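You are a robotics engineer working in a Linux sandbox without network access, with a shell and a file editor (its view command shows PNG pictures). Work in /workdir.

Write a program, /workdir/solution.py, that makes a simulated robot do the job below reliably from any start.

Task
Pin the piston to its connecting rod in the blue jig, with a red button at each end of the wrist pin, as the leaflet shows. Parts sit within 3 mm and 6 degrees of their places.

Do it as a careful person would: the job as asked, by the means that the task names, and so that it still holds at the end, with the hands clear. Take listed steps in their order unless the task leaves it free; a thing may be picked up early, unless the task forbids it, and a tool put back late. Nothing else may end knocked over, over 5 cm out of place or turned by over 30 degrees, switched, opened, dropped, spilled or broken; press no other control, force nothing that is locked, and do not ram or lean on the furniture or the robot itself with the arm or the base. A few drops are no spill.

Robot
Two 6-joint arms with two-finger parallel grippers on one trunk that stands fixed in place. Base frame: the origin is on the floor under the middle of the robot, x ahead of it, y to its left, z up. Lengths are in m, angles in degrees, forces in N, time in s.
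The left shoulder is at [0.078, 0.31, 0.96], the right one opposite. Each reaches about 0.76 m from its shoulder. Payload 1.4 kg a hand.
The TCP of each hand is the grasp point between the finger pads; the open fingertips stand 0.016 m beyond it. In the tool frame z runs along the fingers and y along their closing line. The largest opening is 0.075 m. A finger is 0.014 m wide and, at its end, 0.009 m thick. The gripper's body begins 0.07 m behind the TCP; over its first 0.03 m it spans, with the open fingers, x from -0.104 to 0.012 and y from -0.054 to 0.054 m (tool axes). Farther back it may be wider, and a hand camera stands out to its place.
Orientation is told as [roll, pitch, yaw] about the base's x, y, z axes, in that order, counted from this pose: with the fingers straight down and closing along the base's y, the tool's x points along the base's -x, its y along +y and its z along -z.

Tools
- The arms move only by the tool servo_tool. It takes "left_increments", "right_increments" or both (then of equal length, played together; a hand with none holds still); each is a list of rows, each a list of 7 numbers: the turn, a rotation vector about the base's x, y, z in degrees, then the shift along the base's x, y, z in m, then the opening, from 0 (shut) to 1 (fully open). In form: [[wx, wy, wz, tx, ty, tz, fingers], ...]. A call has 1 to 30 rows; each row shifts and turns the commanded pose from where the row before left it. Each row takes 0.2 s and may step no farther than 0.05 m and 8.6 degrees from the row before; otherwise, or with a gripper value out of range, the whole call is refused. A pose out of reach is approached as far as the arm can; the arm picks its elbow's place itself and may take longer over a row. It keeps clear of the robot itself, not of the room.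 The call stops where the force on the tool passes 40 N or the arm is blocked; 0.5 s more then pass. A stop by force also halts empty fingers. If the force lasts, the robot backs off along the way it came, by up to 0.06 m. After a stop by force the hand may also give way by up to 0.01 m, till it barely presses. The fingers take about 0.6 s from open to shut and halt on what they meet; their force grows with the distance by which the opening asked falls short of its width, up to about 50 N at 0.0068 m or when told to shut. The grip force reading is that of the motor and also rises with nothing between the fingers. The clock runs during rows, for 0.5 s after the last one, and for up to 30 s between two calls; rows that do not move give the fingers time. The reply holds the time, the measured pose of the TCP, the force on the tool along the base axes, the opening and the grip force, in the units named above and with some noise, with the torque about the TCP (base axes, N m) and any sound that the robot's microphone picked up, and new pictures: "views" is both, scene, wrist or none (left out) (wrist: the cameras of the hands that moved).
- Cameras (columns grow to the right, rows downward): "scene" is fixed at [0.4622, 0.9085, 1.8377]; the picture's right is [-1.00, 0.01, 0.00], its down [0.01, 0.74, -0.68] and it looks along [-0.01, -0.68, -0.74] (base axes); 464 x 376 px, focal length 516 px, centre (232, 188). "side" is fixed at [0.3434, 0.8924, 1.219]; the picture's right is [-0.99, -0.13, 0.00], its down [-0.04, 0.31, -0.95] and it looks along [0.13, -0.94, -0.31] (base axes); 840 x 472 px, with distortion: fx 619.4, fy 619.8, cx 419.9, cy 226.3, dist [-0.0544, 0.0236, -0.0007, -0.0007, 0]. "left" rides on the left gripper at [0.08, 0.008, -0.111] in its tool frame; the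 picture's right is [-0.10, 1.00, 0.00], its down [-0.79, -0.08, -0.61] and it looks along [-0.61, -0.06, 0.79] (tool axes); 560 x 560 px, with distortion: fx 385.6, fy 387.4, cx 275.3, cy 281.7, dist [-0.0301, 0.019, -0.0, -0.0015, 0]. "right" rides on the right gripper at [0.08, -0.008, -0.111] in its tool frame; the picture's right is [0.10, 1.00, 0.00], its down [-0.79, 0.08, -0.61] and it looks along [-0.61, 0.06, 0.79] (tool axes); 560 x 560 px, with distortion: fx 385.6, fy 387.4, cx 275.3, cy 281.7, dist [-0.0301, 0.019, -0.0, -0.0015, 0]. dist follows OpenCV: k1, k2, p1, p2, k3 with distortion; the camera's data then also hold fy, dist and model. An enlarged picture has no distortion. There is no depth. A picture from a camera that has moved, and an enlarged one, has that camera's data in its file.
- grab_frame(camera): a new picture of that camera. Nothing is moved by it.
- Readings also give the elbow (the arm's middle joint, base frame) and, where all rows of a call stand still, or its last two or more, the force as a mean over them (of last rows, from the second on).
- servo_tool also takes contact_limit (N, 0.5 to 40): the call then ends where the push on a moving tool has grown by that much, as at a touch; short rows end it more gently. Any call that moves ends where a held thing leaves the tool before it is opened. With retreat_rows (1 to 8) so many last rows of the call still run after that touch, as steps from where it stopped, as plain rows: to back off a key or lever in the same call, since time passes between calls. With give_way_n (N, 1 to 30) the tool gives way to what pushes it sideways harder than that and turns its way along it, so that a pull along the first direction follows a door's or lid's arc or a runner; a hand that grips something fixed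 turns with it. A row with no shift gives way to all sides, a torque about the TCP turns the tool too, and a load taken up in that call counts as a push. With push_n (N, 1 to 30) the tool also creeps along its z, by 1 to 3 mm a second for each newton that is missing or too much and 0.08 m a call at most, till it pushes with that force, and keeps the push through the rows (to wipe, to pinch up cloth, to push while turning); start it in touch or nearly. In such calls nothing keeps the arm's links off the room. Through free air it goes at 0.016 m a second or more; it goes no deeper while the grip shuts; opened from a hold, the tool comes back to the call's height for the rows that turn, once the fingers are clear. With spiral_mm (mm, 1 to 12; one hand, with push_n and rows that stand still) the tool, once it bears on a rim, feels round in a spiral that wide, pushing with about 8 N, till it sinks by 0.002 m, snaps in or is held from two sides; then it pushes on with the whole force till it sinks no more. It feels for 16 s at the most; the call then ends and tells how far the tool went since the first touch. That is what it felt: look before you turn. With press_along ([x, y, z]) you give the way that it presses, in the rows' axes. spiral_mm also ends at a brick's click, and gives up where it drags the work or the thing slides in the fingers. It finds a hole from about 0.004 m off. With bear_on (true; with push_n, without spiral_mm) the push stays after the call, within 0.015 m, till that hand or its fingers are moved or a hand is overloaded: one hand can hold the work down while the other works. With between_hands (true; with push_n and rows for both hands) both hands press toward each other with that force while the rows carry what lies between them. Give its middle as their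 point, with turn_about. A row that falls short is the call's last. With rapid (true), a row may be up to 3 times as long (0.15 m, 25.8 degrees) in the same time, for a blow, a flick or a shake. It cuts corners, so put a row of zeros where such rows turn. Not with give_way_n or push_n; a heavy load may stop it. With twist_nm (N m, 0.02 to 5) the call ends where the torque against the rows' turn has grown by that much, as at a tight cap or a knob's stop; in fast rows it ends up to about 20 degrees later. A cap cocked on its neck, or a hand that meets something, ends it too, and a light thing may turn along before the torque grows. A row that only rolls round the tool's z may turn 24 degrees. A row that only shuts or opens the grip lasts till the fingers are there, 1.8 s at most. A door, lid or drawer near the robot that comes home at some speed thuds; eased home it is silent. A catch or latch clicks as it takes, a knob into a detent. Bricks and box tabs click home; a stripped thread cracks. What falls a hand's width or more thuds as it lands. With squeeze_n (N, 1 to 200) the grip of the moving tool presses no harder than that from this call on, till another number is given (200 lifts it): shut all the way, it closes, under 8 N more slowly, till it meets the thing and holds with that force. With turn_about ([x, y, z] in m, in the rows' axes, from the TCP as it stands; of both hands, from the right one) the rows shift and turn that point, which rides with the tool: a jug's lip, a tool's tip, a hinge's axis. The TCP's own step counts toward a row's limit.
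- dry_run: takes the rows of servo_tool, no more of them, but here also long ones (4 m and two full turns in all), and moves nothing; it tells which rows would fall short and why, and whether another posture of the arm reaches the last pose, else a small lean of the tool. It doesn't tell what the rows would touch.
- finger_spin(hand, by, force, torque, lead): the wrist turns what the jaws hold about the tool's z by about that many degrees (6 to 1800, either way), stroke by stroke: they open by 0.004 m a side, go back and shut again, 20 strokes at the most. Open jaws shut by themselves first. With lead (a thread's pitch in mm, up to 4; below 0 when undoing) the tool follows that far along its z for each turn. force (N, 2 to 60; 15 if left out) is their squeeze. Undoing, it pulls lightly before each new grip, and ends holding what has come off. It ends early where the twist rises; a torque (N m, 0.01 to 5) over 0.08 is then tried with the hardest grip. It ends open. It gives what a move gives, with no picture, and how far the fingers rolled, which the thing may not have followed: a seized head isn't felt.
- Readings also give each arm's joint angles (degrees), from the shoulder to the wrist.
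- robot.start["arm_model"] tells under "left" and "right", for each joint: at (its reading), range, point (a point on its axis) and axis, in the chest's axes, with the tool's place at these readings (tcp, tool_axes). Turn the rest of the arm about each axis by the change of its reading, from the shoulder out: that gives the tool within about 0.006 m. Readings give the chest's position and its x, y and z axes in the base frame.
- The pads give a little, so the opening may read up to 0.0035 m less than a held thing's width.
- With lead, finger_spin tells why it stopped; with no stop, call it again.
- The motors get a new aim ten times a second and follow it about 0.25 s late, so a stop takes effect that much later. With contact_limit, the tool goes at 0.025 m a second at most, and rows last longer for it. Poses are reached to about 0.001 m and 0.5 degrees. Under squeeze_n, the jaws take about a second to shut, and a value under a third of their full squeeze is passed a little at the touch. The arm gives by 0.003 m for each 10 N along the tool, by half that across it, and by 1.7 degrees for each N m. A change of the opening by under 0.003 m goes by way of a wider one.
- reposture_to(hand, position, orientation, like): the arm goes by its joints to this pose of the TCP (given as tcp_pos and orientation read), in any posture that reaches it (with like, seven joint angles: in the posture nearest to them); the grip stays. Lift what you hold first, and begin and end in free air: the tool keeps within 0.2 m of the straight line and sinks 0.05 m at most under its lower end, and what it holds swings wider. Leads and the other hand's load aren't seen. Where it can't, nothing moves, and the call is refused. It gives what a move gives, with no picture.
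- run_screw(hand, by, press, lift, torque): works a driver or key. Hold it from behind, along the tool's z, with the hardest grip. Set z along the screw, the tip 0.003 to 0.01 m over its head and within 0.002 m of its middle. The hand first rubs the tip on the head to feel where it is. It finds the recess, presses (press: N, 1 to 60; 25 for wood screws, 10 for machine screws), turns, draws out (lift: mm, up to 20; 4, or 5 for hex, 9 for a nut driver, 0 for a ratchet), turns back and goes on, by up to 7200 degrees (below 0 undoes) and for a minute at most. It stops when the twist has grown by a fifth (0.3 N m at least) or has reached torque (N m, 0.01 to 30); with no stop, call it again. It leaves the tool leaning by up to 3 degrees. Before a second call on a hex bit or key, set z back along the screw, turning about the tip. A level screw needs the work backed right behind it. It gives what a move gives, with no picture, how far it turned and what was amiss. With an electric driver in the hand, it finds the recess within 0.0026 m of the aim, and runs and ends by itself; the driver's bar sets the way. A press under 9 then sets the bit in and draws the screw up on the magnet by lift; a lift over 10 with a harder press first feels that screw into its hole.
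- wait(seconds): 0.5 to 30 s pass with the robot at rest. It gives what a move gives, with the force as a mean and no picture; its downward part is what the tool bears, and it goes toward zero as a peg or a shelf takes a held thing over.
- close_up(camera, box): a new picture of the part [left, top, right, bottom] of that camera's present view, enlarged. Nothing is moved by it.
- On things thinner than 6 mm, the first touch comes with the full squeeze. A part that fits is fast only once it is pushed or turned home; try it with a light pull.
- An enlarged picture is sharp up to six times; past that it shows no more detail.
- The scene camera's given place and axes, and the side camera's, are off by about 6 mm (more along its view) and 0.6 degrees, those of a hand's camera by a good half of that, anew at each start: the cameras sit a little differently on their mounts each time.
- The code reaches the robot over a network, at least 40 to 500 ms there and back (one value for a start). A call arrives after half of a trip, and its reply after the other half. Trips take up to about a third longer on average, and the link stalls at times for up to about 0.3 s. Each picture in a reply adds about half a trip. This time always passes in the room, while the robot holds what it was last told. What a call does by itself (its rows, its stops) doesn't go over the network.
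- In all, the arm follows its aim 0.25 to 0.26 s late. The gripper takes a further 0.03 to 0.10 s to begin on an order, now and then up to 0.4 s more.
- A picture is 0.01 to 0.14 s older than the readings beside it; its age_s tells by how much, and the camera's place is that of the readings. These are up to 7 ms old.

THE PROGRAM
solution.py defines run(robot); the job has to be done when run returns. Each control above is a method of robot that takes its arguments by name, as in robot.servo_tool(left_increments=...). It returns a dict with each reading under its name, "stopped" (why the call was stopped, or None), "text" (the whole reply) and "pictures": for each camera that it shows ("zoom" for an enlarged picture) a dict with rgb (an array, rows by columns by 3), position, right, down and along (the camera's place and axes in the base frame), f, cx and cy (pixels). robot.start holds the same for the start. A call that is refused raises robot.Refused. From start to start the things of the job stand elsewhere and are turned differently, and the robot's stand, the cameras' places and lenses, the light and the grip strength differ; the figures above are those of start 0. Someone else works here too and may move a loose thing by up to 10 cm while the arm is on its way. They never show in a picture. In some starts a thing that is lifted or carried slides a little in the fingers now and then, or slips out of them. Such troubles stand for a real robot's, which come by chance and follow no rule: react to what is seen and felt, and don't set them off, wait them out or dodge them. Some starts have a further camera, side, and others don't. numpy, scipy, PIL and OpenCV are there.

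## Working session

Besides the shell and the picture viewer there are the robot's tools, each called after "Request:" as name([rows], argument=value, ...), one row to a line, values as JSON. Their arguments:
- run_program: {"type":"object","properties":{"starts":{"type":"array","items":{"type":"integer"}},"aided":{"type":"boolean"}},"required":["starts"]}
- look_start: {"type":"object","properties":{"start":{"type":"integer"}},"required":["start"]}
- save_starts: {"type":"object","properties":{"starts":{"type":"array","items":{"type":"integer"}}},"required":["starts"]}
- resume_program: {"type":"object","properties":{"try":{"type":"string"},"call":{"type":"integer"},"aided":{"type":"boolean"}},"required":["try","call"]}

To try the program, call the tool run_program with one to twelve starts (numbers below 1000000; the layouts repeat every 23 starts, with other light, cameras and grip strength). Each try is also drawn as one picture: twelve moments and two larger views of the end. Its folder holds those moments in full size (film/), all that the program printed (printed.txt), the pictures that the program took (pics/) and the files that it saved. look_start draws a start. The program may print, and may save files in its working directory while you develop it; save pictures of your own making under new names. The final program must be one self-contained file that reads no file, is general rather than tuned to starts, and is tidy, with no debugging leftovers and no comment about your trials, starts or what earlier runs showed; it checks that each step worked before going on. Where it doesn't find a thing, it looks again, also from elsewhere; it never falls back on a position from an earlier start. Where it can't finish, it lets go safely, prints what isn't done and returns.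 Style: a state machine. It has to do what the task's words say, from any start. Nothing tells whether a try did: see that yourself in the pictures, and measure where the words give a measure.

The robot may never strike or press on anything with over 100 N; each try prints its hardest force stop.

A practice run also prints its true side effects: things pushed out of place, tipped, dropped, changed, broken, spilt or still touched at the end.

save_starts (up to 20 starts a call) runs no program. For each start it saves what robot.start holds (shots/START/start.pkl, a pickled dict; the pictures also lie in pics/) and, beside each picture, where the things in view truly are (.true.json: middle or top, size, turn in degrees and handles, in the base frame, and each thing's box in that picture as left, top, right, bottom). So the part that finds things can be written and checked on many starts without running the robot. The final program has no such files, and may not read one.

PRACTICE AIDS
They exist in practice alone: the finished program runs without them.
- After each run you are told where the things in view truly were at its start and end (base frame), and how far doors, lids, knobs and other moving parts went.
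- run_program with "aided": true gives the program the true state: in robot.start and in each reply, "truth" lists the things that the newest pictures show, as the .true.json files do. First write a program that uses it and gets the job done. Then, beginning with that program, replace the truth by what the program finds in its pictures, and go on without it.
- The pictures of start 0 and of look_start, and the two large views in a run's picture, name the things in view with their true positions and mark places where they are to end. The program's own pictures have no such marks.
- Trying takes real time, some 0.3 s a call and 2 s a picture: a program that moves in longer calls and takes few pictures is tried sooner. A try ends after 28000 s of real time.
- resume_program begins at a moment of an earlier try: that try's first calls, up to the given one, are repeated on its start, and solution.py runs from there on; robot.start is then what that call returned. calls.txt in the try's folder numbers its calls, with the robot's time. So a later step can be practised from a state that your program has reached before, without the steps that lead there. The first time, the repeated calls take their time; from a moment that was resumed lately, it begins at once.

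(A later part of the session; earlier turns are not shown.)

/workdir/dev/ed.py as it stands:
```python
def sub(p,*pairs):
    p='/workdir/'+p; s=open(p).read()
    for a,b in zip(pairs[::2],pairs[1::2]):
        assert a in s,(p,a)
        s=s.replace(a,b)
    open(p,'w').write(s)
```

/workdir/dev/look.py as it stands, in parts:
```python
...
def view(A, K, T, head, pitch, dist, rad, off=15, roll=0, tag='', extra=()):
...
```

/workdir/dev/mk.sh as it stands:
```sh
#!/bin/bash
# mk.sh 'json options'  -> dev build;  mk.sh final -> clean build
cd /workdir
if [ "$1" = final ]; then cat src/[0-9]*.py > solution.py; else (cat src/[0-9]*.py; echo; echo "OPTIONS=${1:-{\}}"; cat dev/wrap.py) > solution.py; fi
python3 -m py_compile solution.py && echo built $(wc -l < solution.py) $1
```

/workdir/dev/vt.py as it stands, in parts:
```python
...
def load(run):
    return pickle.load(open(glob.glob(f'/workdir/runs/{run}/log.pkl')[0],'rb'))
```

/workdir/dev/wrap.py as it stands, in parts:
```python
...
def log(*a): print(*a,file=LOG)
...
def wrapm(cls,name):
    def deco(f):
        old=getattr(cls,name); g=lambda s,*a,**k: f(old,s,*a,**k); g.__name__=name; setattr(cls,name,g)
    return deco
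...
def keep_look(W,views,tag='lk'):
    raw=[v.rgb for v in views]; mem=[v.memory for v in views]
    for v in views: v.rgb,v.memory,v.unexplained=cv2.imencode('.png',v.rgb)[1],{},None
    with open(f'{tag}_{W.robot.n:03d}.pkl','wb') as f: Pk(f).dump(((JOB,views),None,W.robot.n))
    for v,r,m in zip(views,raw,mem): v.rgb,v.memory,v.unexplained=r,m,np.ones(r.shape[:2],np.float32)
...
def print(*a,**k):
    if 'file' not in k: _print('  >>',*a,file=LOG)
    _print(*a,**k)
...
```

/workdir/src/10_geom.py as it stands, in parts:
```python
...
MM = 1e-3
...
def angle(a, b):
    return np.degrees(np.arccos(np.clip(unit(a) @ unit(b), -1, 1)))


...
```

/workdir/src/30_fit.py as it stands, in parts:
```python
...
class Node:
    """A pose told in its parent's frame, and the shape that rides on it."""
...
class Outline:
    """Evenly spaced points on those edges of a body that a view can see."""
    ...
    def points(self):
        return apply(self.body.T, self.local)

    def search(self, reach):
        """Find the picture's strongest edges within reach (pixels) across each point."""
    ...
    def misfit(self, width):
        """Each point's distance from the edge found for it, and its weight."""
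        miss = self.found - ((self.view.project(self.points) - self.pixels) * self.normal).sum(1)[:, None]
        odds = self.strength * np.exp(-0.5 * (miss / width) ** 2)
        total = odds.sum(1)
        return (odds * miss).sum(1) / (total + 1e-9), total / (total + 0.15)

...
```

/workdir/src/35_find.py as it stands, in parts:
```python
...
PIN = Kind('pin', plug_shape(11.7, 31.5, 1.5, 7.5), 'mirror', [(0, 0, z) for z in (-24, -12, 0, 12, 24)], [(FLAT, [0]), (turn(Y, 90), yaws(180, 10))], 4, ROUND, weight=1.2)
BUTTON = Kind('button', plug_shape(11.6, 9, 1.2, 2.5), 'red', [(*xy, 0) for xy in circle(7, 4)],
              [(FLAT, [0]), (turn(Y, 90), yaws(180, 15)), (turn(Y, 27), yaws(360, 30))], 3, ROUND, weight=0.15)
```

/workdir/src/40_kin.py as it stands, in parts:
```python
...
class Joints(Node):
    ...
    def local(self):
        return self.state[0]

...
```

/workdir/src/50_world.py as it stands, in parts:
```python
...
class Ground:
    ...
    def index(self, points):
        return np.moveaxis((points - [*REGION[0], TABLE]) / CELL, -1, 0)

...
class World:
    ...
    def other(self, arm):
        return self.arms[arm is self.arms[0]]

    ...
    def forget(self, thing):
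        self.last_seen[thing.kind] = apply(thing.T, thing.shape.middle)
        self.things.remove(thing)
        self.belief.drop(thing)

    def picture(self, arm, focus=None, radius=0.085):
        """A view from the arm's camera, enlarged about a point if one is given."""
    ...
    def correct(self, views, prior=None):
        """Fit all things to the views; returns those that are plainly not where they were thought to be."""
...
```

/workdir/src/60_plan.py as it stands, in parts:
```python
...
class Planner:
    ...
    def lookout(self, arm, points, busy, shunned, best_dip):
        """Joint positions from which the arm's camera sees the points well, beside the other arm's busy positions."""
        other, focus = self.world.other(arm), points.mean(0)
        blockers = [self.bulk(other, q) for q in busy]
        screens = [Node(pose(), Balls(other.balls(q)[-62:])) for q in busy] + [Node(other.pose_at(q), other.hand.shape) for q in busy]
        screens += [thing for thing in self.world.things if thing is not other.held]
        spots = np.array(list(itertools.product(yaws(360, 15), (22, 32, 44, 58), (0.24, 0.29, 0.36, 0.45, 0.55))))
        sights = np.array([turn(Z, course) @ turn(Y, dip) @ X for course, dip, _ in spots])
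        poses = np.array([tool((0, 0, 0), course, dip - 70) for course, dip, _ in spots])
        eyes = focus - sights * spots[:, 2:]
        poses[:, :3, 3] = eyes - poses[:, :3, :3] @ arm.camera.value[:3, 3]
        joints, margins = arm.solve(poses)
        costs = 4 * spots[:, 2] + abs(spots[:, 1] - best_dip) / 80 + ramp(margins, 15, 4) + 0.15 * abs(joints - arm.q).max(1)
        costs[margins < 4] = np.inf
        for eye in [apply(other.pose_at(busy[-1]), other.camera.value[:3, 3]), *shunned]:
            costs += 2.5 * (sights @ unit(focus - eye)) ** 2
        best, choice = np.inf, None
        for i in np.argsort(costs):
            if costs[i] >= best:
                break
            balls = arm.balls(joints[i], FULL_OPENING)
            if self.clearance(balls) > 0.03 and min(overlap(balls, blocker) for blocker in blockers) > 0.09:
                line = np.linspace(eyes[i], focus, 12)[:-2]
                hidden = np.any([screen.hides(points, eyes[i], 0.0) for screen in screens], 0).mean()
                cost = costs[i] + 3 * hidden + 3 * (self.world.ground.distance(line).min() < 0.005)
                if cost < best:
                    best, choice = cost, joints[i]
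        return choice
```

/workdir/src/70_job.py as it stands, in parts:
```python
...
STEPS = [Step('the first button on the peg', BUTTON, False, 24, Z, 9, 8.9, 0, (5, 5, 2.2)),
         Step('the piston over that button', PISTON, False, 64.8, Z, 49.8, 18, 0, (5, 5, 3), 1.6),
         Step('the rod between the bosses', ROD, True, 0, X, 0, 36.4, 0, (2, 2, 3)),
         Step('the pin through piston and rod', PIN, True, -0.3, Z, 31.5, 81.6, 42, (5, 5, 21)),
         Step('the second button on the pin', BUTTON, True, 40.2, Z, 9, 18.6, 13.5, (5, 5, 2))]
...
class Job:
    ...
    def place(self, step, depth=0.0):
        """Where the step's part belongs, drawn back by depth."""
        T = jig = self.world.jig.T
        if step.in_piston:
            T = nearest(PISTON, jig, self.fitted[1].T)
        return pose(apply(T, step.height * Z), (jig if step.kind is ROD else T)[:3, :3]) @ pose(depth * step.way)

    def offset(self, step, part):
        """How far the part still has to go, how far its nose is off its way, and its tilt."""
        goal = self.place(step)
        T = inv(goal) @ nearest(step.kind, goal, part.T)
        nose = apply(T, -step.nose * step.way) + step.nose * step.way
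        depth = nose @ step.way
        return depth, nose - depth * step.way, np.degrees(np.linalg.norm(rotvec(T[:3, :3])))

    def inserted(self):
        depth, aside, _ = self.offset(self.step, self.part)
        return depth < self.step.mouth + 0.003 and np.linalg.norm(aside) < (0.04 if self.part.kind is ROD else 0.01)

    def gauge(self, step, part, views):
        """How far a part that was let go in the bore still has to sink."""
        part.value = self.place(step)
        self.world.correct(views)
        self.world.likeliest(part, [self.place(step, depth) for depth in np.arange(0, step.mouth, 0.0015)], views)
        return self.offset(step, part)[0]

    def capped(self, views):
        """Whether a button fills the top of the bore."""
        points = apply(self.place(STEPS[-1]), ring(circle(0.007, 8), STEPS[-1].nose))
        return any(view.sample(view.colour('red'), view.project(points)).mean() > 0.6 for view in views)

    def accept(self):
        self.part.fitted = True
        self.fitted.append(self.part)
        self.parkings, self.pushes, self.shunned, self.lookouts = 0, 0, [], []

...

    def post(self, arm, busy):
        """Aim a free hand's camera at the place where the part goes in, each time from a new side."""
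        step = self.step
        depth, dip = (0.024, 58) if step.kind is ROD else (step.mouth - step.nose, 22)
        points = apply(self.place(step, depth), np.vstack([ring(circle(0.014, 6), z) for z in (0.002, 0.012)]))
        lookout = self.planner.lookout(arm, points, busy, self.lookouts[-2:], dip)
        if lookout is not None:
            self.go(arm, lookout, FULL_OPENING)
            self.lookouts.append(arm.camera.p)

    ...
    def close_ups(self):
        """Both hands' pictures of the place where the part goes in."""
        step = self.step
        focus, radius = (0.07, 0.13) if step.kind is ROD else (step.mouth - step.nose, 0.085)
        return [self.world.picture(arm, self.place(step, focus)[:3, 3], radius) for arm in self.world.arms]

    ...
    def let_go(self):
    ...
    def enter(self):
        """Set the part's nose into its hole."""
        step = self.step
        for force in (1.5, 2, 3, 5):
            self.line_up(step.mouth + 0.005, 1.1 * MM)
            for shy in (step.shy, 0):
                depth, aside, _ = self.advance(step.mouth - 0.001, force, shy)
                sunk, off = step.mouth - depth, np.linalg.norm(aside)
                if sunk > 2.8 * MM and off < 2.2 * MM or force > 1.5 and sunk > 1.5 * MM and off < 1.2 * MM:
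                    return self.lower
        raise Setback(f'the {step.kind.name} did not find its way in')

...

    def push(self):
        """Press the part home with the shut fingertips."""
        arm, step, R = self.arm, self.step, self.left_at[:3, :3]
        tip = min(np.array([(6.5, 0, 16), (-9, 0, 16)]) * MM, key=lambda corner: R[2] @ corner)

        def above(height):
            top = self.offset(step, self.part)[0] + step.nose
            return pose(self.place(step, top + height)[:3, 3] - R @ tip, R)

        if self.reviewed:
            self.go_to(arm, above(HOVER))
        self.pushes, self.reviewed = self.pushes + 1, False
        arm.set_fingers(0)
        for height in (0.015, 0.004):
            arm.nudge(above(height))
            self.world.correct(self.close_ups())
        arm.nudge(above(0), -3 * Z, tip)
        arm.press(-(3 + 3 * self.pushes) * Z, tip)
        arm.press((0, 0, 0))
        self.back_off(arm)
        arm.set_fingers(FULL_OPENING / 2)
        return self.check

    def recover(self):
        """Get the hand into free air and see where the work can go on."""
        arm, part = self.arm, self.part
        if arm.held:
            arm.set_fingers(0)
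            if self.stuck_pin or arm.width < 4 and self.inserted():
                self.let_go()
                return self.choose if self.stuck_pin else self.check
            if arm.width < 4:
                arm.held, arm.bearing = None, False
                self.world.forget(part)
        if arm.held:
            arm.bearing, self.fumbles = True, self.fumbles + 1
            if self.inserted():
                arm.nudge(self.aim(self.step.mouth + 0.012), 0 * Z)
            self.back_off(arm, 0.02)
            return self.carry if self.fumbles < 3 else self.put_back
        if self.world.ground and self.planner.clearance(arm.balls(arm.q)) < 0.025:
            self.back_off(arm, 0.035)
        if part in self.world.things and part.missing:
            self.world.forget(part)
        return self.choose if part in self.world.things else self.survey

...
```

```bash
cd /workdir; cp -r src dev/src_047; python3 - <<'E'
import sys; sys.path.insert(0,'dev')
from ed import sub
sub('src/60_plan.py',"        costs[margins < 4] = np.inf\n        for eye","        costs[(margins < 4) | (spots[:, 1] < best_dip - 40)] = np.inf\n        for eye")
sub('src/70_job.py',
"if sunk > 2.8 * MM and off < 2.2 * MM or force","if sunk > 2.8 * MM and off < 0.8 * MM + sunk / 2 or force",
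"""    def inserted(self):
        depth, aside, _ = self.offset(self.step, self.part)
        return depth < self.step.mouth + 0.003 and np""","""    def inserted(self, short=0.003):
        depth, aside, _ = self.offset(self.step, self.part)
        return depth < self.step.mouth + short and np""",
"""    def accept(self):""",'''    def plugged(self, view):
        """Whether the upper end of the pin shows deep in the bore."""
        step = STEPS[3]
        mouth, outline = self.place(step, step.mouth - step.nose)[:3, 3], Outline(view, Node(self.place(step), PIN.shape), most=1000)
        rays = view.camera.p - outline.points
        exits = outline.points + rays * (mouth[2] - outline.points[:, 2:]) / rays[:, 2:]
        seen = (np.linalg.norm(exits - mouth, axis=1) < 0.0105) & (outline.local[:, 2] > step.nose - 0.002)
        outline.search(3 * outline.grain)
        return outline.misfit(1.5 * outline.grain)[1][seen].sum() > 0.6 * max(seen.sum(), 20)

    def accept(self):''',
"""    def post(self, arm, busy):""","""    def post(self, arm, busy, steep=False):""",
"self.lookouts[-2:], dip)","self.lookouts[-2:], 90 if steep else dip)",
"""    def push(self):""",'''    def fathom(self):
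        """Look down the bore for a part that has left the fingers above it."""
        world, step, part = self.world, self.step, self.part
        part.value, self.reviewed = self.place(step), True
        self.post(self.arm, [world.other(self.arm).q], steep=True)
        world.correct([world.picture(self.arm)])
        views = self.close_ups()
        sunk = self.gauge(step, part, views) < 0.012
        if self.capped(views) if part.kind is BUTTON else not sunk or self.plugged(views[world.arms.index(self.arm)]):
            return self.check
        world.forget(part)
        return self.survey

    def push(self):''',
"""            if self.stuck_pin or arm.width < 4 and self.inserted():
                self.let_go()
                return self.choose if self.stuck_pin else self.check
""","""            if self.stuck_pin or arm.width < 4 and self.inserted(0.06 if self.step.release else 0.003):
                self.let_go()
                return self.choose if self.stuck_pin else self.fathom if self.step.release else self.check
""")
E
cat dev/s24.py | head -20; cat dev/off.py; cat src/35_find.py src/40_kin.py
```

```text
J=JOB; W=J.world; R=W.robot; A=W.arms[1]
CMD=[A.chain.forward(A.q)[0]]
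class Sw:
    def __init__(s,r): s.r=r
    def __getattr__(s,n): return getattr(s.r,n)
    def servo_tool(s,**k):
        for row in k.get('right_increments',[]): CMD[0]=moved(CMD[0],np.r_[row[3:6],np.radians(row[:3])])
        return s.r.servo_tool(**k)
R.r=Sw(R.r)
def show(tag,q):
    g=gap(A.chain.forward(q)[0],CMD[0])*U6; g2=gap(A.chain.forward(q)[0],A.chain.forward(A.aim)[0])*U6
    log('---',tag,R.n,'p',A.hand.p*1e3,'lag',g[:3],f'|{np.linalg.norm(g[:3]):.1f} {np.linalg.norm(g[3:]):.1f}| thought {np.linalg.norm(g2[:3]):.1f}','j',np.degrees(A.chain.inverse(CMD[0])[0]-q),'F',A.force)
J.survey(); J.fitted=[W.all(BUTTON)[0],Node(J.place(STEPS[1]))]; J.part=W.all(ROD)[0]
state=J.fetch
while state!=J.present: state=state()
show('held',A.q)
lean0=angle(A.hand.T[:3,2],-Z); R0=A.hand.T[:3,:3]; R0=turn(Z,-heading(R0[:3,2]))@R0
def at(x,y,lean,course=0): return pose([x,y,0.86],turn(Z,course)@turn(Y,lean0-lean)@R0)
for EASE,x,y,course in ((0,0.54,0.0,0),(0.7,0.54,0.0,0),(0,0.48,-0.2,0),(0.7,0.48,-0.2,0),(0,0.58,-0.3,0),(0.7,0.58,-0.3,0)):
    log('MODE',EASE,x,y)
exec(open('/workdir/dev/v.py').read())
cv2.setNumThreads(1)
KINDS={k.name:k for k in (JIG,CRADLE,STRIP,PISTON,ROD,PIN,BUTTON)}
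class Fake:
    n=0; truth=[]
    def __init__(s,st=None): s.start=st
    def grab_frame(s,camera): return s.rep
class Un(pickle.Unpickler):
    def persistent_load(s,p):
        return {'robot':lambda:s.robot,'kind':lambda n:KINDS[n],'shape':lambda n:KINDS[n].shape,'class':lambda n:globals()[n],'fwd':lambda:None,'step':lambda i:STEPS[i]}[p[0]](*p[1:])
def thaw(path):
    path=glob.glob(path)[0]
    u=Un(open(path,'rb')); u.robot=Fake(pickle.load(open((glob.glob(os.path.dirname(path)+'/start.pkl')+['/workdir/dev/start.pkl'])[0],'rb'))); o,state,n=u.load()
    job,views=o if isinstance(o,tuple) else (o,[])
    for a in job.world.arms:
        a.joints.forward=functools.lru_cache(maxsize=32)(a.chain.forward)
    for nd in job.world.belief.nodes+[x for v in views for x in [v.camera,*v.screens]]:
        for c in nd.chain():
            if isinstance(c,Joints): c.forward=c.owner.forward
    for v in views: v.rgb=cv2.imdecode(v.rgb,1); v.unexplained=np.ones(v.rgb.shape[:2],np.float32)
    fresh=Job(u.robot)
    for k,v in fresh.__dict__.items(): job.__dict__.setdefault(k,v)
    for k,v in fresh.world.__dict__.items(): job.world.__dict__.setdefault(k,v)
    return job,views
def survey_data(n,which=0):
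    """world, views, truth for start n"""
    if n<104:
        st,shots,LL,RL=load(f'01[45]_start{n}'); R=Fake(st); W=World(R); views=[]
        for cam,qL,qR,rL,rR,rep in shots[-8:]:
            W.arms[0].read(rL); W.arms[1].read(rR); R.rep=rep; views.append(W.snapshot(W.arms[cam=='right']))
        tr=[t for s in shots for t in s[-1]['truth']]
    else:
        d=sorted(glob.glob(f'/workdir/runs/*_start{n}/sv_*.pkl'))[0].rsplit('/',1)[0]
        job,views=thaw(sorted(glob.glob(d+'/sv_*.pkl'))[which]); W=job.world
        tr=[t for _,ts in json.load(open(d+'/truth.json')) for t in ts]
    return W,views,list({(t['name'],tuple(np.round(t['centre'],2))):t for t in tr}.values())
def terr(b,truth):
    c=apply(b.T,[{PISTON:-0.0085,ROD:0.0835}.get(b.kind,0),0,0]); ts=[np.array(x['centre']) for x in truth if x['name'].endswith(b.kind.name)]
    return min((c-x for x in ts),key=np.linalg.norm)*1e3 if ts else None
def save_stage(W,views,truth,name):
    pickle.dump(([(b.kind.name,b.T) for b in W.things],[(cv2.imencode('.png',v.rgb)[1],v.f,v.centre,v.tint,v.camera.T,[(s.T,s.shape.centres,s.shape.radii) if isinstance(s.shape,Balls) else (s.T,) for s in v.screens]) for v in views],truth),open(f'/workdir/dev/sv/{name}.pkl','wb'))
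ST=None
def load_stage(name):
    global ST
    ST=ST or pickle.load(open('/workdir/dev/start.pkl','rb'))
    th,vs,truth=pickle.load(open(f'/workdir/dev/sv/{name}.pkl','rb')); W=World(Fake(ST))
    for k,T in th: W.add(KINDS[k],T)
    views=[View({'rgb':cv2.imdecode(im,1),'f':f,'cx':c[0]+.5,'cy':c[1]+.5},Node(T),[Node(s[0],Balls(np.c_[s[1],s[2]]) if len(s)>1 else hand_shape(75.0)) for s in sc],tint) for im,f,c,tint,T,sc in vs]
    return W,views,truth


# ---------------------------------------------------------------- finding things

class Kind:
    """A sort of thing: how it looks and how it can rest on a level surface.

    Twins are the turns that leave it unchanged, lookalikes those that leave much of its outline unchanged."""

    def __init__(self, name, shape, colour, probes, rests, pitch, twins=(np.eye(3),), lookalikes=(), levels=(), weight=0.0, balance=0.0):
        self.name, self.shape, self.colour, self.pitch = name, shape, colour, pitch * MM
        self.levels, self.weight, self.balance = levels, weight, balance * MM * X
        self.probes = np.array(probes, float) * MM
        self.rests = np.array([turn(Z, yaw) @ R for R, yaws in rests for yaw in yaws])
        self.heights = np.array([self.height(R) for R in self.rests])
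        self.twins, self.lookalikes = np.array([pose(R=R) for R in twins]), [pose(R=R) for R in lookalikes]
        self.alike = np.einsum('aij,bik,tkj->abt', self.rests, self.rests, np.array(twins), optimize=True).max(2) > 2.8
        self.template = functools.cache(self.template)

    def height(self, R):
        return -(self.shape.corners @ R[2]).min()

    def template(self, key, count=56):
        """Points on the edges that show from the direction key, and the edges' directions."""
        S, sight = self.shape, unit(np.array(key, float))
        camera = Node(pose(S.middle + 0.4 * sight, swing(Z, -sight)))
        blank = {'rgb': np.empty((1200, 1200, 0)), 'f': 800, 'cx': 600, 'cy': 600}
        outline = Outline(View(blank, camera), Node(pose(), S), most=3 * count)
        chosen, room = [], np.full(len(outline), np.inf)
        for _ in range(count):
            chosen.append(np.argmax(np.minimum(room, 999) * np.where(S.drawn[outline.edge], 0.7, 1)))
            room = np.minimum(room, np.linalg.norm(outline.pixels - outline.pixels[chosen[-1]], axis=1))
        return outline.local[chosen], unit(S.b - S.a)[outline.edge[chosen]]


def match_tile(view, kind, cells):
    """How well each way of resting on each of some neighbouring cells fits the view's edges and colours."""
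    middle, lift = cells.mean(0), kind.heights[:, None, None] * Z
    sight = unit(view.camera.p - middle - lift[:, 0] - kind.rests @ kind.shape.middle)
    keys = np.rint(5 * np.einsum('kij,ki->kj', kind.rests, sight)).astype(int)
    points, tangents = np.array([kind.template(tuple(key)) for key in keys]).swapaxes(0, 1) @ kind.rests.swapaxes(1, 2)
    pixels = view.project(middle + lift + points)
    normals = (view.project(middle + lift + points + MM * tangents) - pixels)[..., ::-1] * [1, -1]
    probes = view.project(middle + lift + kind.probes @ kind.rests.swapaxes(1, 2))
    anchor = middle + kind.heights.mean() * Z
    centre, places = view.project(anchor), view.project(cells - middle + anchor)
    depth = (cells - middle + anchor - view.camera.p) @ view.camera.T[:3, 2]
    level = int(np.clip(np.rint(0.65 * kind.pitch * view.f / depth.mean()), 2, 8))

    def carried(template):
        scale = (depth.mean() / depth).astype(np.float32)[:, None, None, None]
        return places.astype(np.float32)[:, None, None] + scale * (template - centre).astype(np.float32)

    return view.evidence(level, carried(pixels), normals).mean(2) + 0.4 * view.sample(view.colour(kind.colour), carried(probes)).mean(2)


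def halo(view, kind, centres):
    """How much of its own colour would surround a thing at each of these places."""
    around = ring(circle(1.3 * kind.shape.radius, 12), 0) @ view.camera.T[:3, :3].T
    return view.sample(view.colour(kind.colour), view.project(centres[:, None] + around)).mean(1)


def candidates(views, kind, cells, screens):
    """Resting poses on the cells (points on the surfaces that things may lie on), the likeliest first."""
    core, views = cells + kind.heights.mean() * Z, [view.without(screens) for view in views]
    seen = np.array([view.sees(core, screens) for view in views])
    tones = np.array([view.sample(view.colour(kind.colour), view.project(core)) for view in views])
    likely = (seen * tones).sum(0) > 0.3 * np.maximum(seen.sum(0), 1)
    if kind.colour == 'red':
        halos = np.array([halo(view, kind, core[likely]) for view in views])
        likely[likely] = (seen[:, likely] * halos).sum(0) < 0.25 * seen[:, likely].sum(0)
    cells, seen = cells[likely], seen[:, likely]
    tiles = np.unique(np.floor(cells[:, :2] / 0.06), axis=0, return_inverse=True)[1].ravel()
    score = np.zeros((len(cells), len(kind.rests)))
    for tile in range(tiles.max(initial=-1) + 1):
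        inside = np.flatnonzero(tiles == tile)
        weight = np.full(len(inside), 0.6)
        for i in np.argsort(-seen[:, inside].mean(1) + 0.5 * np.array([np.linalg.norm(v.camera.p - cells[inside[0]]) for v in views]))[:4]:
            shown = seen[i, inside]
            if shown.any():
                score[inside[shown]] += match_tile(views[i], kind, cells[inside[shown]])
                weight += shown
        score[inside] /= weight[:, None]
    while score.max(initial=0) > 0:
        i, rest = np.unravel_index(score.argmax(), score.shape)
        yield pose(cells[i] + kind.heights[rest] * Z, kind.rests[rest])
        apart = np.linalg.norm(cells - cells[i], axis=1)
        score[np.ix_(apart < 1.9 * kind.pitch, kind.alike[rest])] = 0
        score[apart < 0.04] -= 0.01


def match_poses(view, kind, middles, turns, blur):
    """How well each of any poses fits the view's edges and colours, give or take blur."""
    sight = np.einsum('kij,ki->kj', turns, unit(view.camera.p - middles))
    keys, which = np.unique(np.rint(3 * sight).astype(int), axis=0, return_inverse=True)
    points, tangents = np.array([kind.template(tuple(key)) for key in keys])[which.ravel()].swapaxes(0, 1) @ turns.swapaxes(1, 2)
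    origins = (middles - turns @ kind.shape.middle)[:, None]
    pixels = view.project(origins + points)
    normals = (view.project(origins + points + MM * tangents) - pixels)[..., ::-1] * [1, -1]
    level = int(np.clip(np.rint(blur * view.f / np.linalg.norm(view.camera.p - middles.mean(0))), 2, 8))
    probes = view.project(origins + kind.probes @ turns.swapaxes(1, 2))
    return view.evidence(level, pixels, normals).mean(1) + 0.4 * view.sample(view.colour(kind.colour), probes).mean(1)


def tumbled(views, kind, spots, screens):
    """Poses at any slant for a thing that has fallen onto others, with its middle near one of the spots; the likeliest first."""
    views, random = [view.without(screens) for view in views], np.random.default_rng(0)
    seen = np.array([view.sees(spots, screens) for view in views])
    tones = np.array([view.sample(view.colour(kind.colour), view.project(spots)) for view in views])
    likely = (seen * tones).sum(0) > np.maximum(0.6 * seen.sum(0), 1.2)
    middles, seen = spots[likely], seen[:, likely]
    if not likely.any():
        return
    turns, corners = np.tile(np.eye(3), (len(middles), 1, 1)), kind.shape.corners[::1 + len(kind.shape.corners) // 100] - kind.shape.middle
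    for count, kept, shift, slant in ((200000, 600, 0.5, 3), (30000, 300, 0.6, 0.12), (15000, 150, 0.35, 0.06), (6000, 3000, 0.2, 0.03)):
        parents = random.integers(len(middles), size=count)
        middles, seen = middles[parents] + random.normal(0, shift * kind.pitch, (count, 3)), seen[:, parents]
        turns = Rotation.from_quat(random.normal([0, 0, 0, 1], slant / 2, (count, 4))).as_matrix() @ turns[parents]
        rise = middles[:, 2] + (turns[:, 2] @ corners.T).min(1) - TABLE
        score, weight = np.where((rise > -0.006) & (rise < 0.06), 0, -np.inf), np.full(count, 0.6)
        for i in np.argsort(-seen.mean(1))[:5]:
            for batch in np.array_split(np.flatnonzero(seen[i] & (score > -np.inf)), 1 + count // 20000):
                if len(batch):
                    score[batch] += match_poses(views[i], kind, middles[batch], turns[batch], 1.5 * shift * kind.pitch)
                    weight[batch] += 1
        best = np.argsort(-score / weight)[:kept]
        middles, turns, seen = middles[best], turns[best], seen[:, best]
    while len(middles):
        yield pose(middles[0] - turns[0] @ kind.shape.middle, turns[0])
        alike = np.einsum('kij,til,tlj->kt', turns, np.broadcast_to(turns[0], kind.twins[:, :3, :3].shape), kind.twins[:, :3, :3]).max(1) > 2.9
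        others = ~alike | (np.linalg.norm(middles - middles[0], axis=1) > 1.5 * kind.pitch)
        middles, turns = middles[others], turns[others]


def hue(views, body, kind, screens):
    """The share of the body's probe points that show its colour."""
    points = apply(body.T, kind.probes)
    values = np.concatenate([view.sample(view.colour(kind.colour), view.project(points[view.sees(points, screens)])) for view in views])
    return float(values.mean()) if len(values) else 0.0


def find(views, kind, cells, screens=(), doubt=spread([4, 4, 3], 6), count=16, search=candidates):
    """The quality and the pose of the best match for a thing of this kind. The cameras are taken as right."""
    def match(T):
        body, belief = Node(T, kind.shape), Belief()
        belief.reset(body, doubt)
        near = sorted(views, key=lambda v: np.linalg.norm(v.camera.p - body.p) - v.sees(apply(T, kind.probes), screens).mean())[:4]
        outlines = belief.fit(near, [body], screens)
        return agreement(outlines, 0.2) * min(1, 0.5 + hue(near, body, kind, screens)), body.T

    best = 0.0, None
    for tried, T in enumerate(itertools.islice(search(views, kind, cells, screens), count)):
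        if best[0] > 0.72 - 0.01 * tried:
            break
        best = max(best, match(T), key=lambda found: found[0])
    others = [match(best[1] @ other) for other in kind.lookalikes if 0.3 < best[0] < 0.68]
    return max([best] + others, key=lambda found: found[0])


def lattice(low, high, pitch, z):
    axes = [np.arange(a, b + pitch / 2, pitch) for a, b in zip(low, high)]
    return np.stack(np.meshgrid(*axes, [z], indexing='ij'), -1).reshape(-1, 3)


def yaws(period, step):
    return np.arange(0, period, step)


FLAT, FLIP = np.eye(3), turn(X, 180)
ROUND = [turn(Z, spin) @ R for R in (FLAT, FLIP) for spin in yaws(360, 15)]
JIG = Kind('jig', jig_shape(), 'blue', [(x, y, 12) for x in (10, 45, 80) for y in (-45, 45)] + [(x, y, 50) for x in (130, 205) for y in (-30, 30)],
           [(FLAT, yaws(360, 5))], 10, levels=(12.2, 51.4))
CRADLE = Kind('cradle', cradle_shape(), 'grey', [(x, y, 8) for x in (-36, 20) for y in (-48, 0, 48)], [(FLAT, yaws(360, 6))], 6, levels=(9,))
STRIP = Kind('strip', strip_shape(), 'grey', [(x, y, 8) for x in (-52, -20, 20, 52) for y in (-11, 11)], [(FLAT, yaws(180, 5))], 5, levels=(7.6,))
PISTON = Kind('piston', piston_shape(), 'grey', [(x, *yz) for x in (-30, 5) for yz in circle(35, 4)],
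              [(turn(X, roll), yaws(360, 12)) for roll in yaws(180, 18)] + [(turn(Y, tilt), yaws(180, 12)) for tilt in (-90, 90)],
              8, [FLAT, FLIP], [turn(X, roll) for roll in yaws(180, 20)[1:]], weight=4.8, balance=-16)
ROD = Kind('rod', rod_shape(), 'grey', [(x, 0, 7) for x in (22, 45, 70, 95, 110)] + [(145, y, 12) for y in (-36, 36)],
           [(FLAT, yaws(360, 4))], 6, [FLAT, FLIP], weight=5.6, balance=105)
PIN = Kind('pin', plug_shape(11.7, 31.5, 1.5, 7.5), 'mirror', [(0, 0, z) for z in (-24, -12, 0, 12, 24)], [(FLAT, [0]), (turn(Y, 90), yaws(180, 10))], 4, ROUND, weight=1.2)
BUTTON = Kind('button', plug_shape(11.6, 9, 1.2, 2.5), 'red', [(*xy, 0) for xy in circle(7, 4)],
              [(FLAT, [0]), (turn(Y, 90), yaws(180, 15)), (turn(Y, 27), yaws(360, 30))], 3, ROUND, weight=0.15)


# ---------------------------------------------------------------- kinematics

class Chain:
    """The six live joints of an arm: a turret, three parallel hinges and two crossed wrist axes."""

    def __init__(self, start, side):
        model = start['arm_model'][side]
        limits = np.radians(model['range'])
        self.live = np.flatnonzero(limits[:, 1] > limits[:, 0])
        self.limits = limits[self.live]
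        chest = pose(start['chest position'], np.array(start['chest axes']).T)
        self.points = apply(chest, np.array(model['point'])[self.live])
        self.axes = unit(np.array(model['axis'])[self.live] @ chest[:3, :3].T)
        self.tool = chest @ pose(model['tcp'], square_up(np.array(model['tool_axes']).T))
        self.tool, self.points, self.axes = self.forward(-np.radians(model['at'])[self.live])
        self.axes = np.round(self.axes)
        self.points[1:, 1] = self.points[0, 1]
        self.points[4:] = self.points[5]
        self.wrist = apply(inv(self.tool), self.points[5])

    def forward(self, q):
        """The tool's pose and each joint's point and axis."""
        T, points, axes = np.eye(4), [], []
        for point, axis, a in zip(self.points, self.axes, q):
            points.append(apply(T, point))
            axes.append(T[:3, :3] @ axis)
            R = cv2.Rodrigues(axis * a)[0]
            T = T @ pose(point - R @ point, R)
        return T @ self.tool, np.array(points), np.array(axes)

    def inverse(self, T, offsets=0.0):
        """Joint readings for one or many poses, and their margin: degrees from a limit, or steps of 2.2 mm from full stretch."""
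        wrist = T[..., :3, :3] @ self.wrist + T[..., :3, 3]
        out = wrist - self.points[0]
        yaw = np.arctan2(out[..., 1], out[..., 0])
        back = Rotation.from_rotvec(-np.multiply.outer(yaw.ravel(), Z)).as_matrix().reshape(*yaw.shape, 3, 3)
        R, roll = back @ T[..., :3, :3] @ self.tool[:3, :3].T, self.axes[5]
        sign = np.cross(roll, self.axes[4])[2]
        v, u = sign * R @ roll, sign * roll @ R
        pitch = np.arctan2(-v[..., 0], -v[..., 2]) % (2 * np.pi)
        flat = (self.points - self.points[0]) @ [1j, 0, 1]
        upper, fore, hand = np.diff(flat[1:5])
        span = out[..., 2] + 1j * np.hypot(out[..., 0], out[..., 1]) - hand * np.exp(1j * pitch) - flat[1]
        bend = np.arccos(np.clip((abs(span) ** 2 - abs(upper) ** 2 - abs(fore) ** 2) / abs(2 * upper * fore), -1, 1))
        elbow = bend + np.angle(upper / fore)
        shoulder = np.angle(span / (upper + fore * np.exp(1j * elbow)))
        q = np.stack([yaw * self.axes[0, 2], shoulder, elbow, pitch - shoulder - elbow, np.arccos(np.clip(sign * v @ roll, -1, 1)),
                      np.arctan2(-u @ np.cross(roll, Z), u[..., 2])], -1) - offsets
        room = np.minimum(q - self.limits[:, 0], self.limits[:, 1] - q).min(-1)
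        room = np.degrees(np.minimum(room, np.pi / 2 - abs(q[..., 4] - np.pi / 2) - 0.25))
        return q, np.minimum(room, (abs(upper) + abs(fore) - abs(span) - 3 * MM) / (2.2 * MM))


class Joints(Node):
    """The tool's pose by the joint readings q and their unknown offsets."""

    def __init__(self, arm, parent):
        super().__init__(np.zeros(6), None, parent)
        self.q, self.forward = np.zeros(6), functools.lru_cache(maxsize=32)(arm.forward)

    @property
    def state(self):
        return self.forward(tuple(self.q + self.owner.value))

    @property
    def local(self):
        return self.state[0]

    def step(self, change):
        self.value = self.value + change

    def towards(self, value):
        return value - self.value

    def slopes(self, points, directions):
        base = self.parent.T
        places, axes = apply(base, self.state[1]), self.state[2] @ base[:3, :3].T
        return np.cross(points, directions) @ axes.T - directions @ np.cross(axes, places).T
```

```bash
cd /workdir; python3 - <<'E'
import sys; sys.path.insert(0,'dev')
from ed import sub
sub('src/70_job.py',
"""            if self.stuck_pin or arm.width < 4 and self.inserted(0.06 if self.step.release else 0.003):
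                self.let_go()
                return self.choose if self.stuck_pin else self.fathom if self.step.release else self.check
""","""            if self.stuck_pin or arm.width < 4 and self.inserted(0.06 if self.step.release else 0.003):
                self.let_go()
                return self.choose if self.stuck_pin else self.check if self.inserted() else self.fathom
""")
E
ls runs/047_start237/start.pkl runs/047_start248/start.pkl dev/start.pkl; ls shots | tr '\n' ' '
```

```text
0 1 10 11 12 13 14 15 16 17 18 19 2 20 21 22 23 24 25 3 4 5 6 7 8 9 ls: cannot access 'runs/047_start237/start.pkl': No such file or directory
ls: cannot access 'runs/047_start248/start.pkl': No such file or directory
ls: cannot access 'dev/start.pkl': No such file or directory
```

Request:
save_starts(starts=[237,248])

```text
shots/237: start.pkl, pics/000_scene.true.json, pics/000_right.true.json, pics/000_left.true.json, pics/000_side.true.json
shots/248: start.pkl, pics/000_scene.true.json, pics/000_right.true.json, pics/000_left.true.json, pics/000_side.true.json
```

```bash
cd /workdir; cp shots/237/start.pkl runs/047_start237/; cp shots/248/start.pkl runs/047_start248/; cp shots/237/start.pkl dev/start.pkl
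cat >> dev/wrap.py <<'E'
@wrapm(Job,'plugged')
def _(old,J,view):
    step=STEPS[3]; keep_look(J.world,[view],'pl'); r=old(J,view)
    mouth,o=J.place(step,step.mouth-step.nose)[:3,3],Outline(view,Node(J.place(step),PIN.shape),most=1000)
    rays=view.camera.p-o.points; ex=o.points+rays*(mouth[2]-o.points[:,2:])/rays[:,2:]
    seen=(np.linalg.norm(ex-mouth,axis=1)<0.0105)&(o.local[:,2]>step.nose-0.002); o.search(3*o.grain)
    im=view.rgb.copy(); cv2.imwrite(f'p{J.world.robot.n:03d}_raw.png',im[::-1,::-1,::-1])
    for u in np.rint(o.pixels[seen]).astype(int): im[u[1],u[0]]=(0,255,0)
    cv2.imwrite(f'p{J.world.robot.n:03d}.png',im[::-1,::-1,::-1])
    log('  PLUG',r,seen.sum(),o.misfit(1.5*o.grain)[1][seen].mean(),'dip',90-angle(view.camera.p-mouth,Z)); return r
E
dev/mk.sh '{"resume":"/workdir/runs/047_start237/cp_193.pkl","minutes":30}'
```

```text
built 2325 {"resume":"/workdir/runs/047_start237/cp_193.pkl","minutes":30}
```

Request:
resume_program(try="047_start237", call=193)

```text
start 237: the program ran to its end; ended at 662 s after 0 calls; force stops 0; side effects: none; picture: runs/049_start237/film.png
truly, at the start (base frame, m): red pin button middle [0.461, 0.208, 0.741], turned -95.0 degrees; forged piston middle [0.518, 0.348, 0.78], turned -2.0 degrees; bushed connecting rod middle [0.369, -0.091, 0.742], turned -16.0 degrees; steel wrist pin middle [0.331, 0.1, 0.761], turned -19.0 degrees; red pin button middle [0.464, 0.044, 0.739], turned -80.0 degrees; scrap tray middle [0.425, 0.53, 0.744], turned -90.0 degrees
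truly, at the end (base frame, m): red pin button middle [0.461, 0.208, 0.741], turned -95.0 degrees; forged piston middle [0.566, 0.184, 0.795], turned -90.0 degrees; bushed connecting rod middle [0.565, 0.093, 0.794], turned -91.0 degrees; steel wrist pin middle [0.565, 0.176, 0.777], turned 68.0 degrees; red pin button middle [0.611, 0.17, 0.751], turned 150.0 degrees; piston leaflet middle [0.777, 0.019, 0.863], turned -105.0 degrees; scrap tray middle [0.425, 0.53, 0.744], turned -90.0 degrees; rusty gear middle [0.575, 0.57, 0.764], turned -90.0 degrees; gear carton middle [0.575, 0.57, 0.74], turned -90.0 degrees
lf.world = World(robot)
                 ~~~~~^^^^^^^
  File "solution.py", line 1219, in __init__
    self.arms = [Arm(robot, self.belief, side) for side in ('left', 'right')]
                 ~~~^^^^^^^^^^^^^^^^^^^^^^^^^^
  File "solution.py", line 983, in __init__
    self.robot, self.belief, self.side, self.chain = robot, belief, side, Chain(robot.start, side)
                                                                          ~~~~~^^^^^^^^^^^^^^^^^^^
  File "solution.py", line 868, in __init__
    model = start['arm_model'][side]
            ~~~~~^^^^^^^^^^^^^
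KeyError: 'arm_model'
```

```bash
cd /workdir; python3 -c "
import pickle
s=pickle.load(open('shots/237/start.pkl','rb')); print(list(s))"; cat runs/049_start237/log.txt | head -30; ls runs | tail -4; sed -n 1,200p runs/047_start237/log.txt | cut -c1-190 | sed -n 28,125p
```

```text
['stopped', 'text', 't', 'left_tcp_pos', 'left_orientation', 'left_contact_force', 'left_torque', 'left_width', 'left_grasp_force', 'left_joint angles', 'left_elbow', 'right_tcp_pos', 'right_orientation', 'right_contact_force', 'right_torque', 'right_width', 'right_grasp_force', 'right_joint angles', 'right_elbow', 'chest position', 'chest axes', 'pictures']
Traceback (most recent call last):
  File "solution.py", line 2309, in run
    if OPT.get('resume'): JOB,state=thaw(OPT['resume'],R)
                                    ~~~~^^^^^^^^^^^^^^^^^
  File "solution.py", line 2234, in thaw
    fresh=Job(robot)
  File "solution.py", line 1739, in __init__
    self.world = World(robot)
                 ~~~~~^^^^^^^
  File "solution.py", line 1219, in __init__
    self.arms = [Arm(robot, self.belief, side) for side in ('left', 'right')]
                 ~~~^^^^^^^^^^^^^^^^^^^^^^^^^^
  File "solution.py", line 983, in __init__
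    self.robot, self.belief, self.side, self.chain = robot, belief, side, Chain(robot.start, side)
                                                                          ~~~~~^^^^^^^^^^^^^^^^^^^
  File "solution.py", line 868, in __init__
    model = start['arm_model'][side]
            ~~~~~^^^^^^^^^^^^^
KeyError: 'arm_model'

end 193 0 2.049668114
047_start248
047_start249
047_start252
049_start237
  move #48 l want [-0. -0. 50.] left [-1.9 -0.4 -2.2] 0.5d bias [-0.1 -0.5  0.5 -0.5  0.3  0. ] F [-0.1  0.1  0.1] w22.0
== carry #48 t=206 cpu=86 step 0
  look #49 1.6s str0.65/0.3 rod0.74/0.4 but0.85/0.7 pin0.82/0.3 
  route 4.5s l w22 (0.46 0.05 lean 15 to -126)->(0.55 0.18 lean 15 to -28)
== present #49 t=206 cpu=88 step 0
  way l 2.3s to (0.55 0.18 lean 15 to -28) n5 lack 5
  way l 1.8s to (0.55 0.18 lean 15 to -28) n5 lack 5
  move #55 l want [ 95.8 131.5  14.8] left [-0.2 -2.1 -0.2] 0.6d bias [-0.  -0.1 -0.4  0.2  0.1  0. ] F [-9.6  2.  -0.8] w22.0
  way r 0.2s to (0.49 -0.01 lean 48 to 75) n1 lack 0
  move #57 r want [ 263.3  311.1 -125.7] left [-0.9  1.9  4.7] 0.3d bias [ 0.  -0.1 -0.2  0.2 -0.  -0. ] F [0.4 0.  0.8] w75.2
  look #59 1.3s jig0.74/1.3 str0.69/1.0 pis0.79/1.0 cra0.78/1.0 but0.84/1.1 but0.73/1.0 
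  look #61 1.8s jig0.79/0.8 but0.84/1.1 
    offset depth 51.3 (mouth 9) aside [ 0.2 -0.5  0. ] tilt 0.5
  move #62 l want [  0.6   0.4 -30.4] left [0.1 0.7 1.5] 0.2d bias [-0.2 -0.3 -0.   0.2 -0.  -0.3] F [-3.7  0.6  0.1] w22.0
  look #64 1.8s jig0.80/0.8 but0.84/1.1 
    offset depth 18.9 (mouth 9) aside [-0.  -0.7  0. ] tilt 0.5
== enter #64 t=268 cpu=94 step 0
  move #65 l want [ 0.6  0.1 -5. ] left [-0.9 -0.6 -1.7] 0.1d bias [-0.1 -0.  -0.2  0.3  0.  -0.1] F [0.9 0.5 0.2] w22.0
  look #67 0.7s jig0.80/0.8 but0.84/1.1 
    offset depth 14.2 (mouth 9) aside [-1.3  0.4  0. ] tilt 0.3
  move #68 l want [-0.3 -1.2 -0.3] left [ 1.1 -0.2 -0.9] 0.1d bias [-0.1  0.5 -0.5  0.5 -0.  -0.1] F [ 0.5 -0.2 -1.7] w22.0
  look #70 0.9s jig0.80/0.8 but0.84/1.1 
    offset depth 14.1 (mouth 9) aside [ 0.7 -0.4  0. ] tilt 0.2
  move #71 l want [ 0.4  0.6 -6.2] left [1.3 0.2 4.1] 0.3d bias [-0.1 -0.1  0.3  0.3  0.1 -0.1] F [ 2.1 -0.6 -0.7] push [-0.   0.  -1.5] w22.0
  look #73 3.2s jig0.80/0.7 but0.84/1.1 
    offset depth 3.3 (mouth 9) aside [-0.6 -0.5  0. ] tilt 0.3
== lower #73 t=284 cpu=97 step 0
    offset depth 3.3 (mouth 9) aside [-0.6 -0.5  0. ] tilt 0.3
  move #74 l want [ 0.4 -0.5 -3.3] left [-1.5  0.2 -2.2] 0.2d bias [-0.1 -0.1  0.3  0.3  0.1 -0.1] F [-2.7 -0.1  0. ] push [-0.  0. -1.] w22.0
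  look #76 1.8s jig0.80/0.7 but0.85/1.1 
    offset depth 0.5 (mouth 9) aside [-0.4 -0.6  0. ] tilt 0.2
  move #79 l want [-5.9  3.3 49.5] left [ 0.5  0.3 -1.4] 0.4d bias [-0.1 -0.3  0.5 -0.5  0.2 -0.1] F [-3.  1.  0.] w33.8
== check #79 t=301 cpu=98 step 0
  look #81 0.8s jig0.80/0.8 but0.83/2.0 
    offset depth 0.4 (mouth 9) aside [-0.4 -0.2  0. ] tilt 0.5
== choose #81 t=301 cpu=98 step 1
== fetch #81 t=301 cpu=98 step 1
  route 1.2s l w57 (0.51 0.35 lean 20 to 91)->(0.55 0.19 lean 20 to 0)
  way l 1.4s to (0.51 0.34 lean 20 to 91) n5 lack 5
  way r 0.2s to (0.24 -0.33 lean 12 to 0) n1 lack 0
  move #83 r want [-253.5 -315.7  134. ] left [ 0.4 -0.1 -0.3] 0.4d bias [-0.2 -0.1  0.1 -0.1 -0.2 -0.2] F [0.3 0.2 0.4] w75.2
  way l 0.8s to (0.51 0.34 lean 20 to 91) n5 lack 5
  move #87 l want [-40.9 158.2  40. ] left [-4.5 -0.5 -2.2] 0.4d bias [-0.2 -0.5  0.5 -0.5 -0.2 -0.4] F [ 1.4  0.  -0.3] w73.1
  look #88 0.8s pis0.77/1.0 cra0.77/0.4 
  move #89 l want [ -3.5   7.  -34.8] left [-1.3  0.5 -1.5] 0.4d bias [-0.3 -0.4  0.5 -0.5 -0.4 -0.4] F [-1.1  0.2  0.5] w73.1
  look #90 1.2s pis0.75/1.0 cra0.75/0.4 
  move #91 l want [ -0.3   2.8 -18.7] left [-1.1 -0.7  2.5] 0.2d bias [-0.3 -0.5  0.3 -0.2 -0.4 -0.3] F [1.7 0.5 0.4] w73.1
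  look #92 1.4s pis0.77/1.0 cra0.76/0.4 
  move #94 l want [ 0.  0. 50.] left [-1.1 -1.1  0.4] 0.4d bias [-0.1 -0.5  0.5 -0.5 -0.3 -0.4] F [-2.2 -0.6 -4.9] w57.2
== carry #94 t=366 cpu=103 step 1
  look #95 1.2s pis0.76/1.0 cra0.78/0.3 
  route 4.6s l w57 (0.51 0.35 lean 20 to 95)->(0.55 0.19 lean 20 to 1)
== present #95 t=366 cpu=105 step 1
  way l 1.0s to (0.55 0.19 lean 20 to 1) n3 lack 4
  move #97 l want [  44.5 -162.8   29.5] left [-1.6  0.8 -0.8] 0.8d bias [-0.2 -0.4  0.1  0.1 -0.  -0.1] F [ 0.   0.  -6.4] w57.2
  way r 0.3s to (0.49 -0.01 lean 48 to 75) n1 lack 0
  move #99 r want [ 252.5  317.  -120.1] left [0.1 1.  2.3] 0.6d bias [-0.1 -0.3  0.3 -0.4 -0.1 -0.2] F [-1.2 -0.6 -0.5] w75.2
  look #101 5.9s jig0.73/0.8 str0.70/1.0 pis0.76/1.8 cra0.77/1.0 but0.79/1.2 but0.72/1.0 
  look #103 2.2s jig0.81/0.4 pis0.76/0.8 but0.84/1.3 
    offset depth 60.2 (mouth 18) aside [-0.7 -0.2  0. ] tilt 0.3
  move #104 l want [  0.2  -2.1 -30.2] left [ 0.9 -0.4 -0.7] 0.3d bias [-0.1 -0.3  0.1 -0.2 -0.1 -0.2] F [-0.9  0.3 -5.2] w57.2
  look #106 2.3s jig0.83/0.3 pis0.77/1.5 but0.84/0.9 
    offset depth 29.5 (mouth 18) aside [ 0.5 -0.3  0. ] tilt 0.4
== enter #106 t=404 cpu=110 step 1
  move #107 l want [ 0.7 -1.2 -6.5] left [-2.  -0.2 -2.1] 0.3d bias [-0.1 -0.4  0.4 -0.1 -0.2 -0.2] F [ 1.6 -0.9 -5.7] w57.2
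  look #109 2.3s jig0.83/0.3 pis0.78/1.6 but0.82/0.6 
    offset depth 23.9 (mouth 18) aside [1.4 0.9 0. ] tilt 0.1
  move #110 l want [-0.8 -0.2 -0.9] left [-2.8  0.4  0.5] 0.2d bias [-0.1 -0.5  0.5 -0.3  0.  -0.1] F [ 0.4 -1.1 -5.8] w57.2
  look #112 3.0s jig0.83/0.3 pis0.78/1.6 but0.82/0.5 
    offset depth 23.3 (mouth 18) aside [1.7 0.3 0. ] tilt 0.2
  move #113 l want [-0.3 -0.1 -6.3] left [-0.7 -2.   0.3] 0.3d bias [-0.2  0.  -0.2 -0.2 -0.  -0.2] F [ 3.1 -0.4 -2.9] push [-0.   0.  -1.5] w57.2
  look #115 2.9s jig0.82/0.3 pis0.78/1.7 but0.85/0.3 
    offset depth 17.5 (mouth 18) aside [1.4 0.4 0. ] tilt 0.2
  move #116 l want [-0.3  1.7 -0.5] left [ 1.1 -2.4  4.6] 0.4d bias [-0.2  0.  -0.2 -0.2 -0.  -0.2] F [ 0.6  0.3 -4.7] push [-0.   0.  -1.5] w57.2
  look #118 5.0s jig0.83/0.3 pis0.79/1.8 but0.85/0.3 
    offset depth 13.4 (mouth 18) aside [-1.9 -0.4  0. ] tilt 0.4
== lower #118 t=426 cpu=115 step 1
    offset depth 13.4 (mouth 18) aside [-1.9 -0.4  0. ] tilt 0.4
  move #119 l want [  0.   -1.6 -13.4] left [-0.9 -0.   0.9] 0.2d bias [-0.2  0.  -0.2 -0.2 -0.  -0.2] F [ 0.6 -1.1 -4.5] push [-0.  0. -1.] w57.2
  look #121 4.2s jig0.83/0.2 pis0.80/1.8 
    offset depth -0.1 (mouth 18) aside [-1.3  0.6  0. ] tilt 0.4
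  move #124 l want [-8.6  0.3 49.3] left [ 0.1 -1.8  0.2] 0.3d bias [ 0.   0.1 -0.4  0.   0.1 -0. ] F [-0.8 -0.3 -0.8] w68.6
== check #124 t=444 cpu=116 step 1
  look #126 4.4s jig0.84/0.2 pis0.80/1.9 
    offset depth -0.4 (mouth 18) aside [-1.1  0.5  0. ] tilt 0.4
== choose #126 t=444 cpu=117 step 2
== fetch #126 t=444 cpu=117 step 2
  route 3.3s r w50 (0.41 -0.15 lean 35 to 74)->(0.51 0.03 lean 35 to 0)
  way r 0.3s to (0.41 -0.17 lean 35 to 74) n1 lack 0
  move #128 r want [ -86.7 -147.8  -89.1] left [ 2.2 -1.3  1.1] 0.2d bias [ 0.1 -0.1 -0.1 -0.2  0.  -0. ] F [-1.3 -0.1 -0.7] w66.2
  look #129 2.7s jig0.79/0.6 str0.77/1.0 rod0.75/0.9 pis0.73/0.5 cra0.79/0.7 but0.81/1.0 
  move #130 r want [  1.8   8.3 -31. ] left [1.6 0.4 0.9] 0.2d bias [ 0.1 -0.2  0.1 -0.2  0.1 -0. ] F [-1.4 -0.1 -1.1] w66.2
  look #131 2.2s jig0.80/0.5 str0.77/1.0 rod0.74/0.8 pis0.73/0.2 cra0.80/0.6 but0.80/1.0 
  move #132 r want [  1.7   6.5 -16.6] left [-0.6 -0.5 -1.5] 0.3d bias [ 0.1 -0.1  0.2 -0.4  0.1  0.2] F [ 0.2 -0.4 -0.4] w66.2
  look #133 2.7s jig0.80/0.4 str0.77/0.9 rod0.75/0.6 pis0.71/0.1 cra0.69/0.4 but0.80/1.0 
    offset depth 240.5 (mouth 36) aside [   0.  -272.8  -53.6] tilt 73.5
  move #136 r want [ 0.  0. 50.] left [ 0.4 -0.6  0.5] 0.2d bias [-0.  -0.1  0.2 -0.4 -0.2  0.1] F [ 1.2 -0.1 -7. ] w51.6
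== carry #136 t=480 cpu=121 step 2
```

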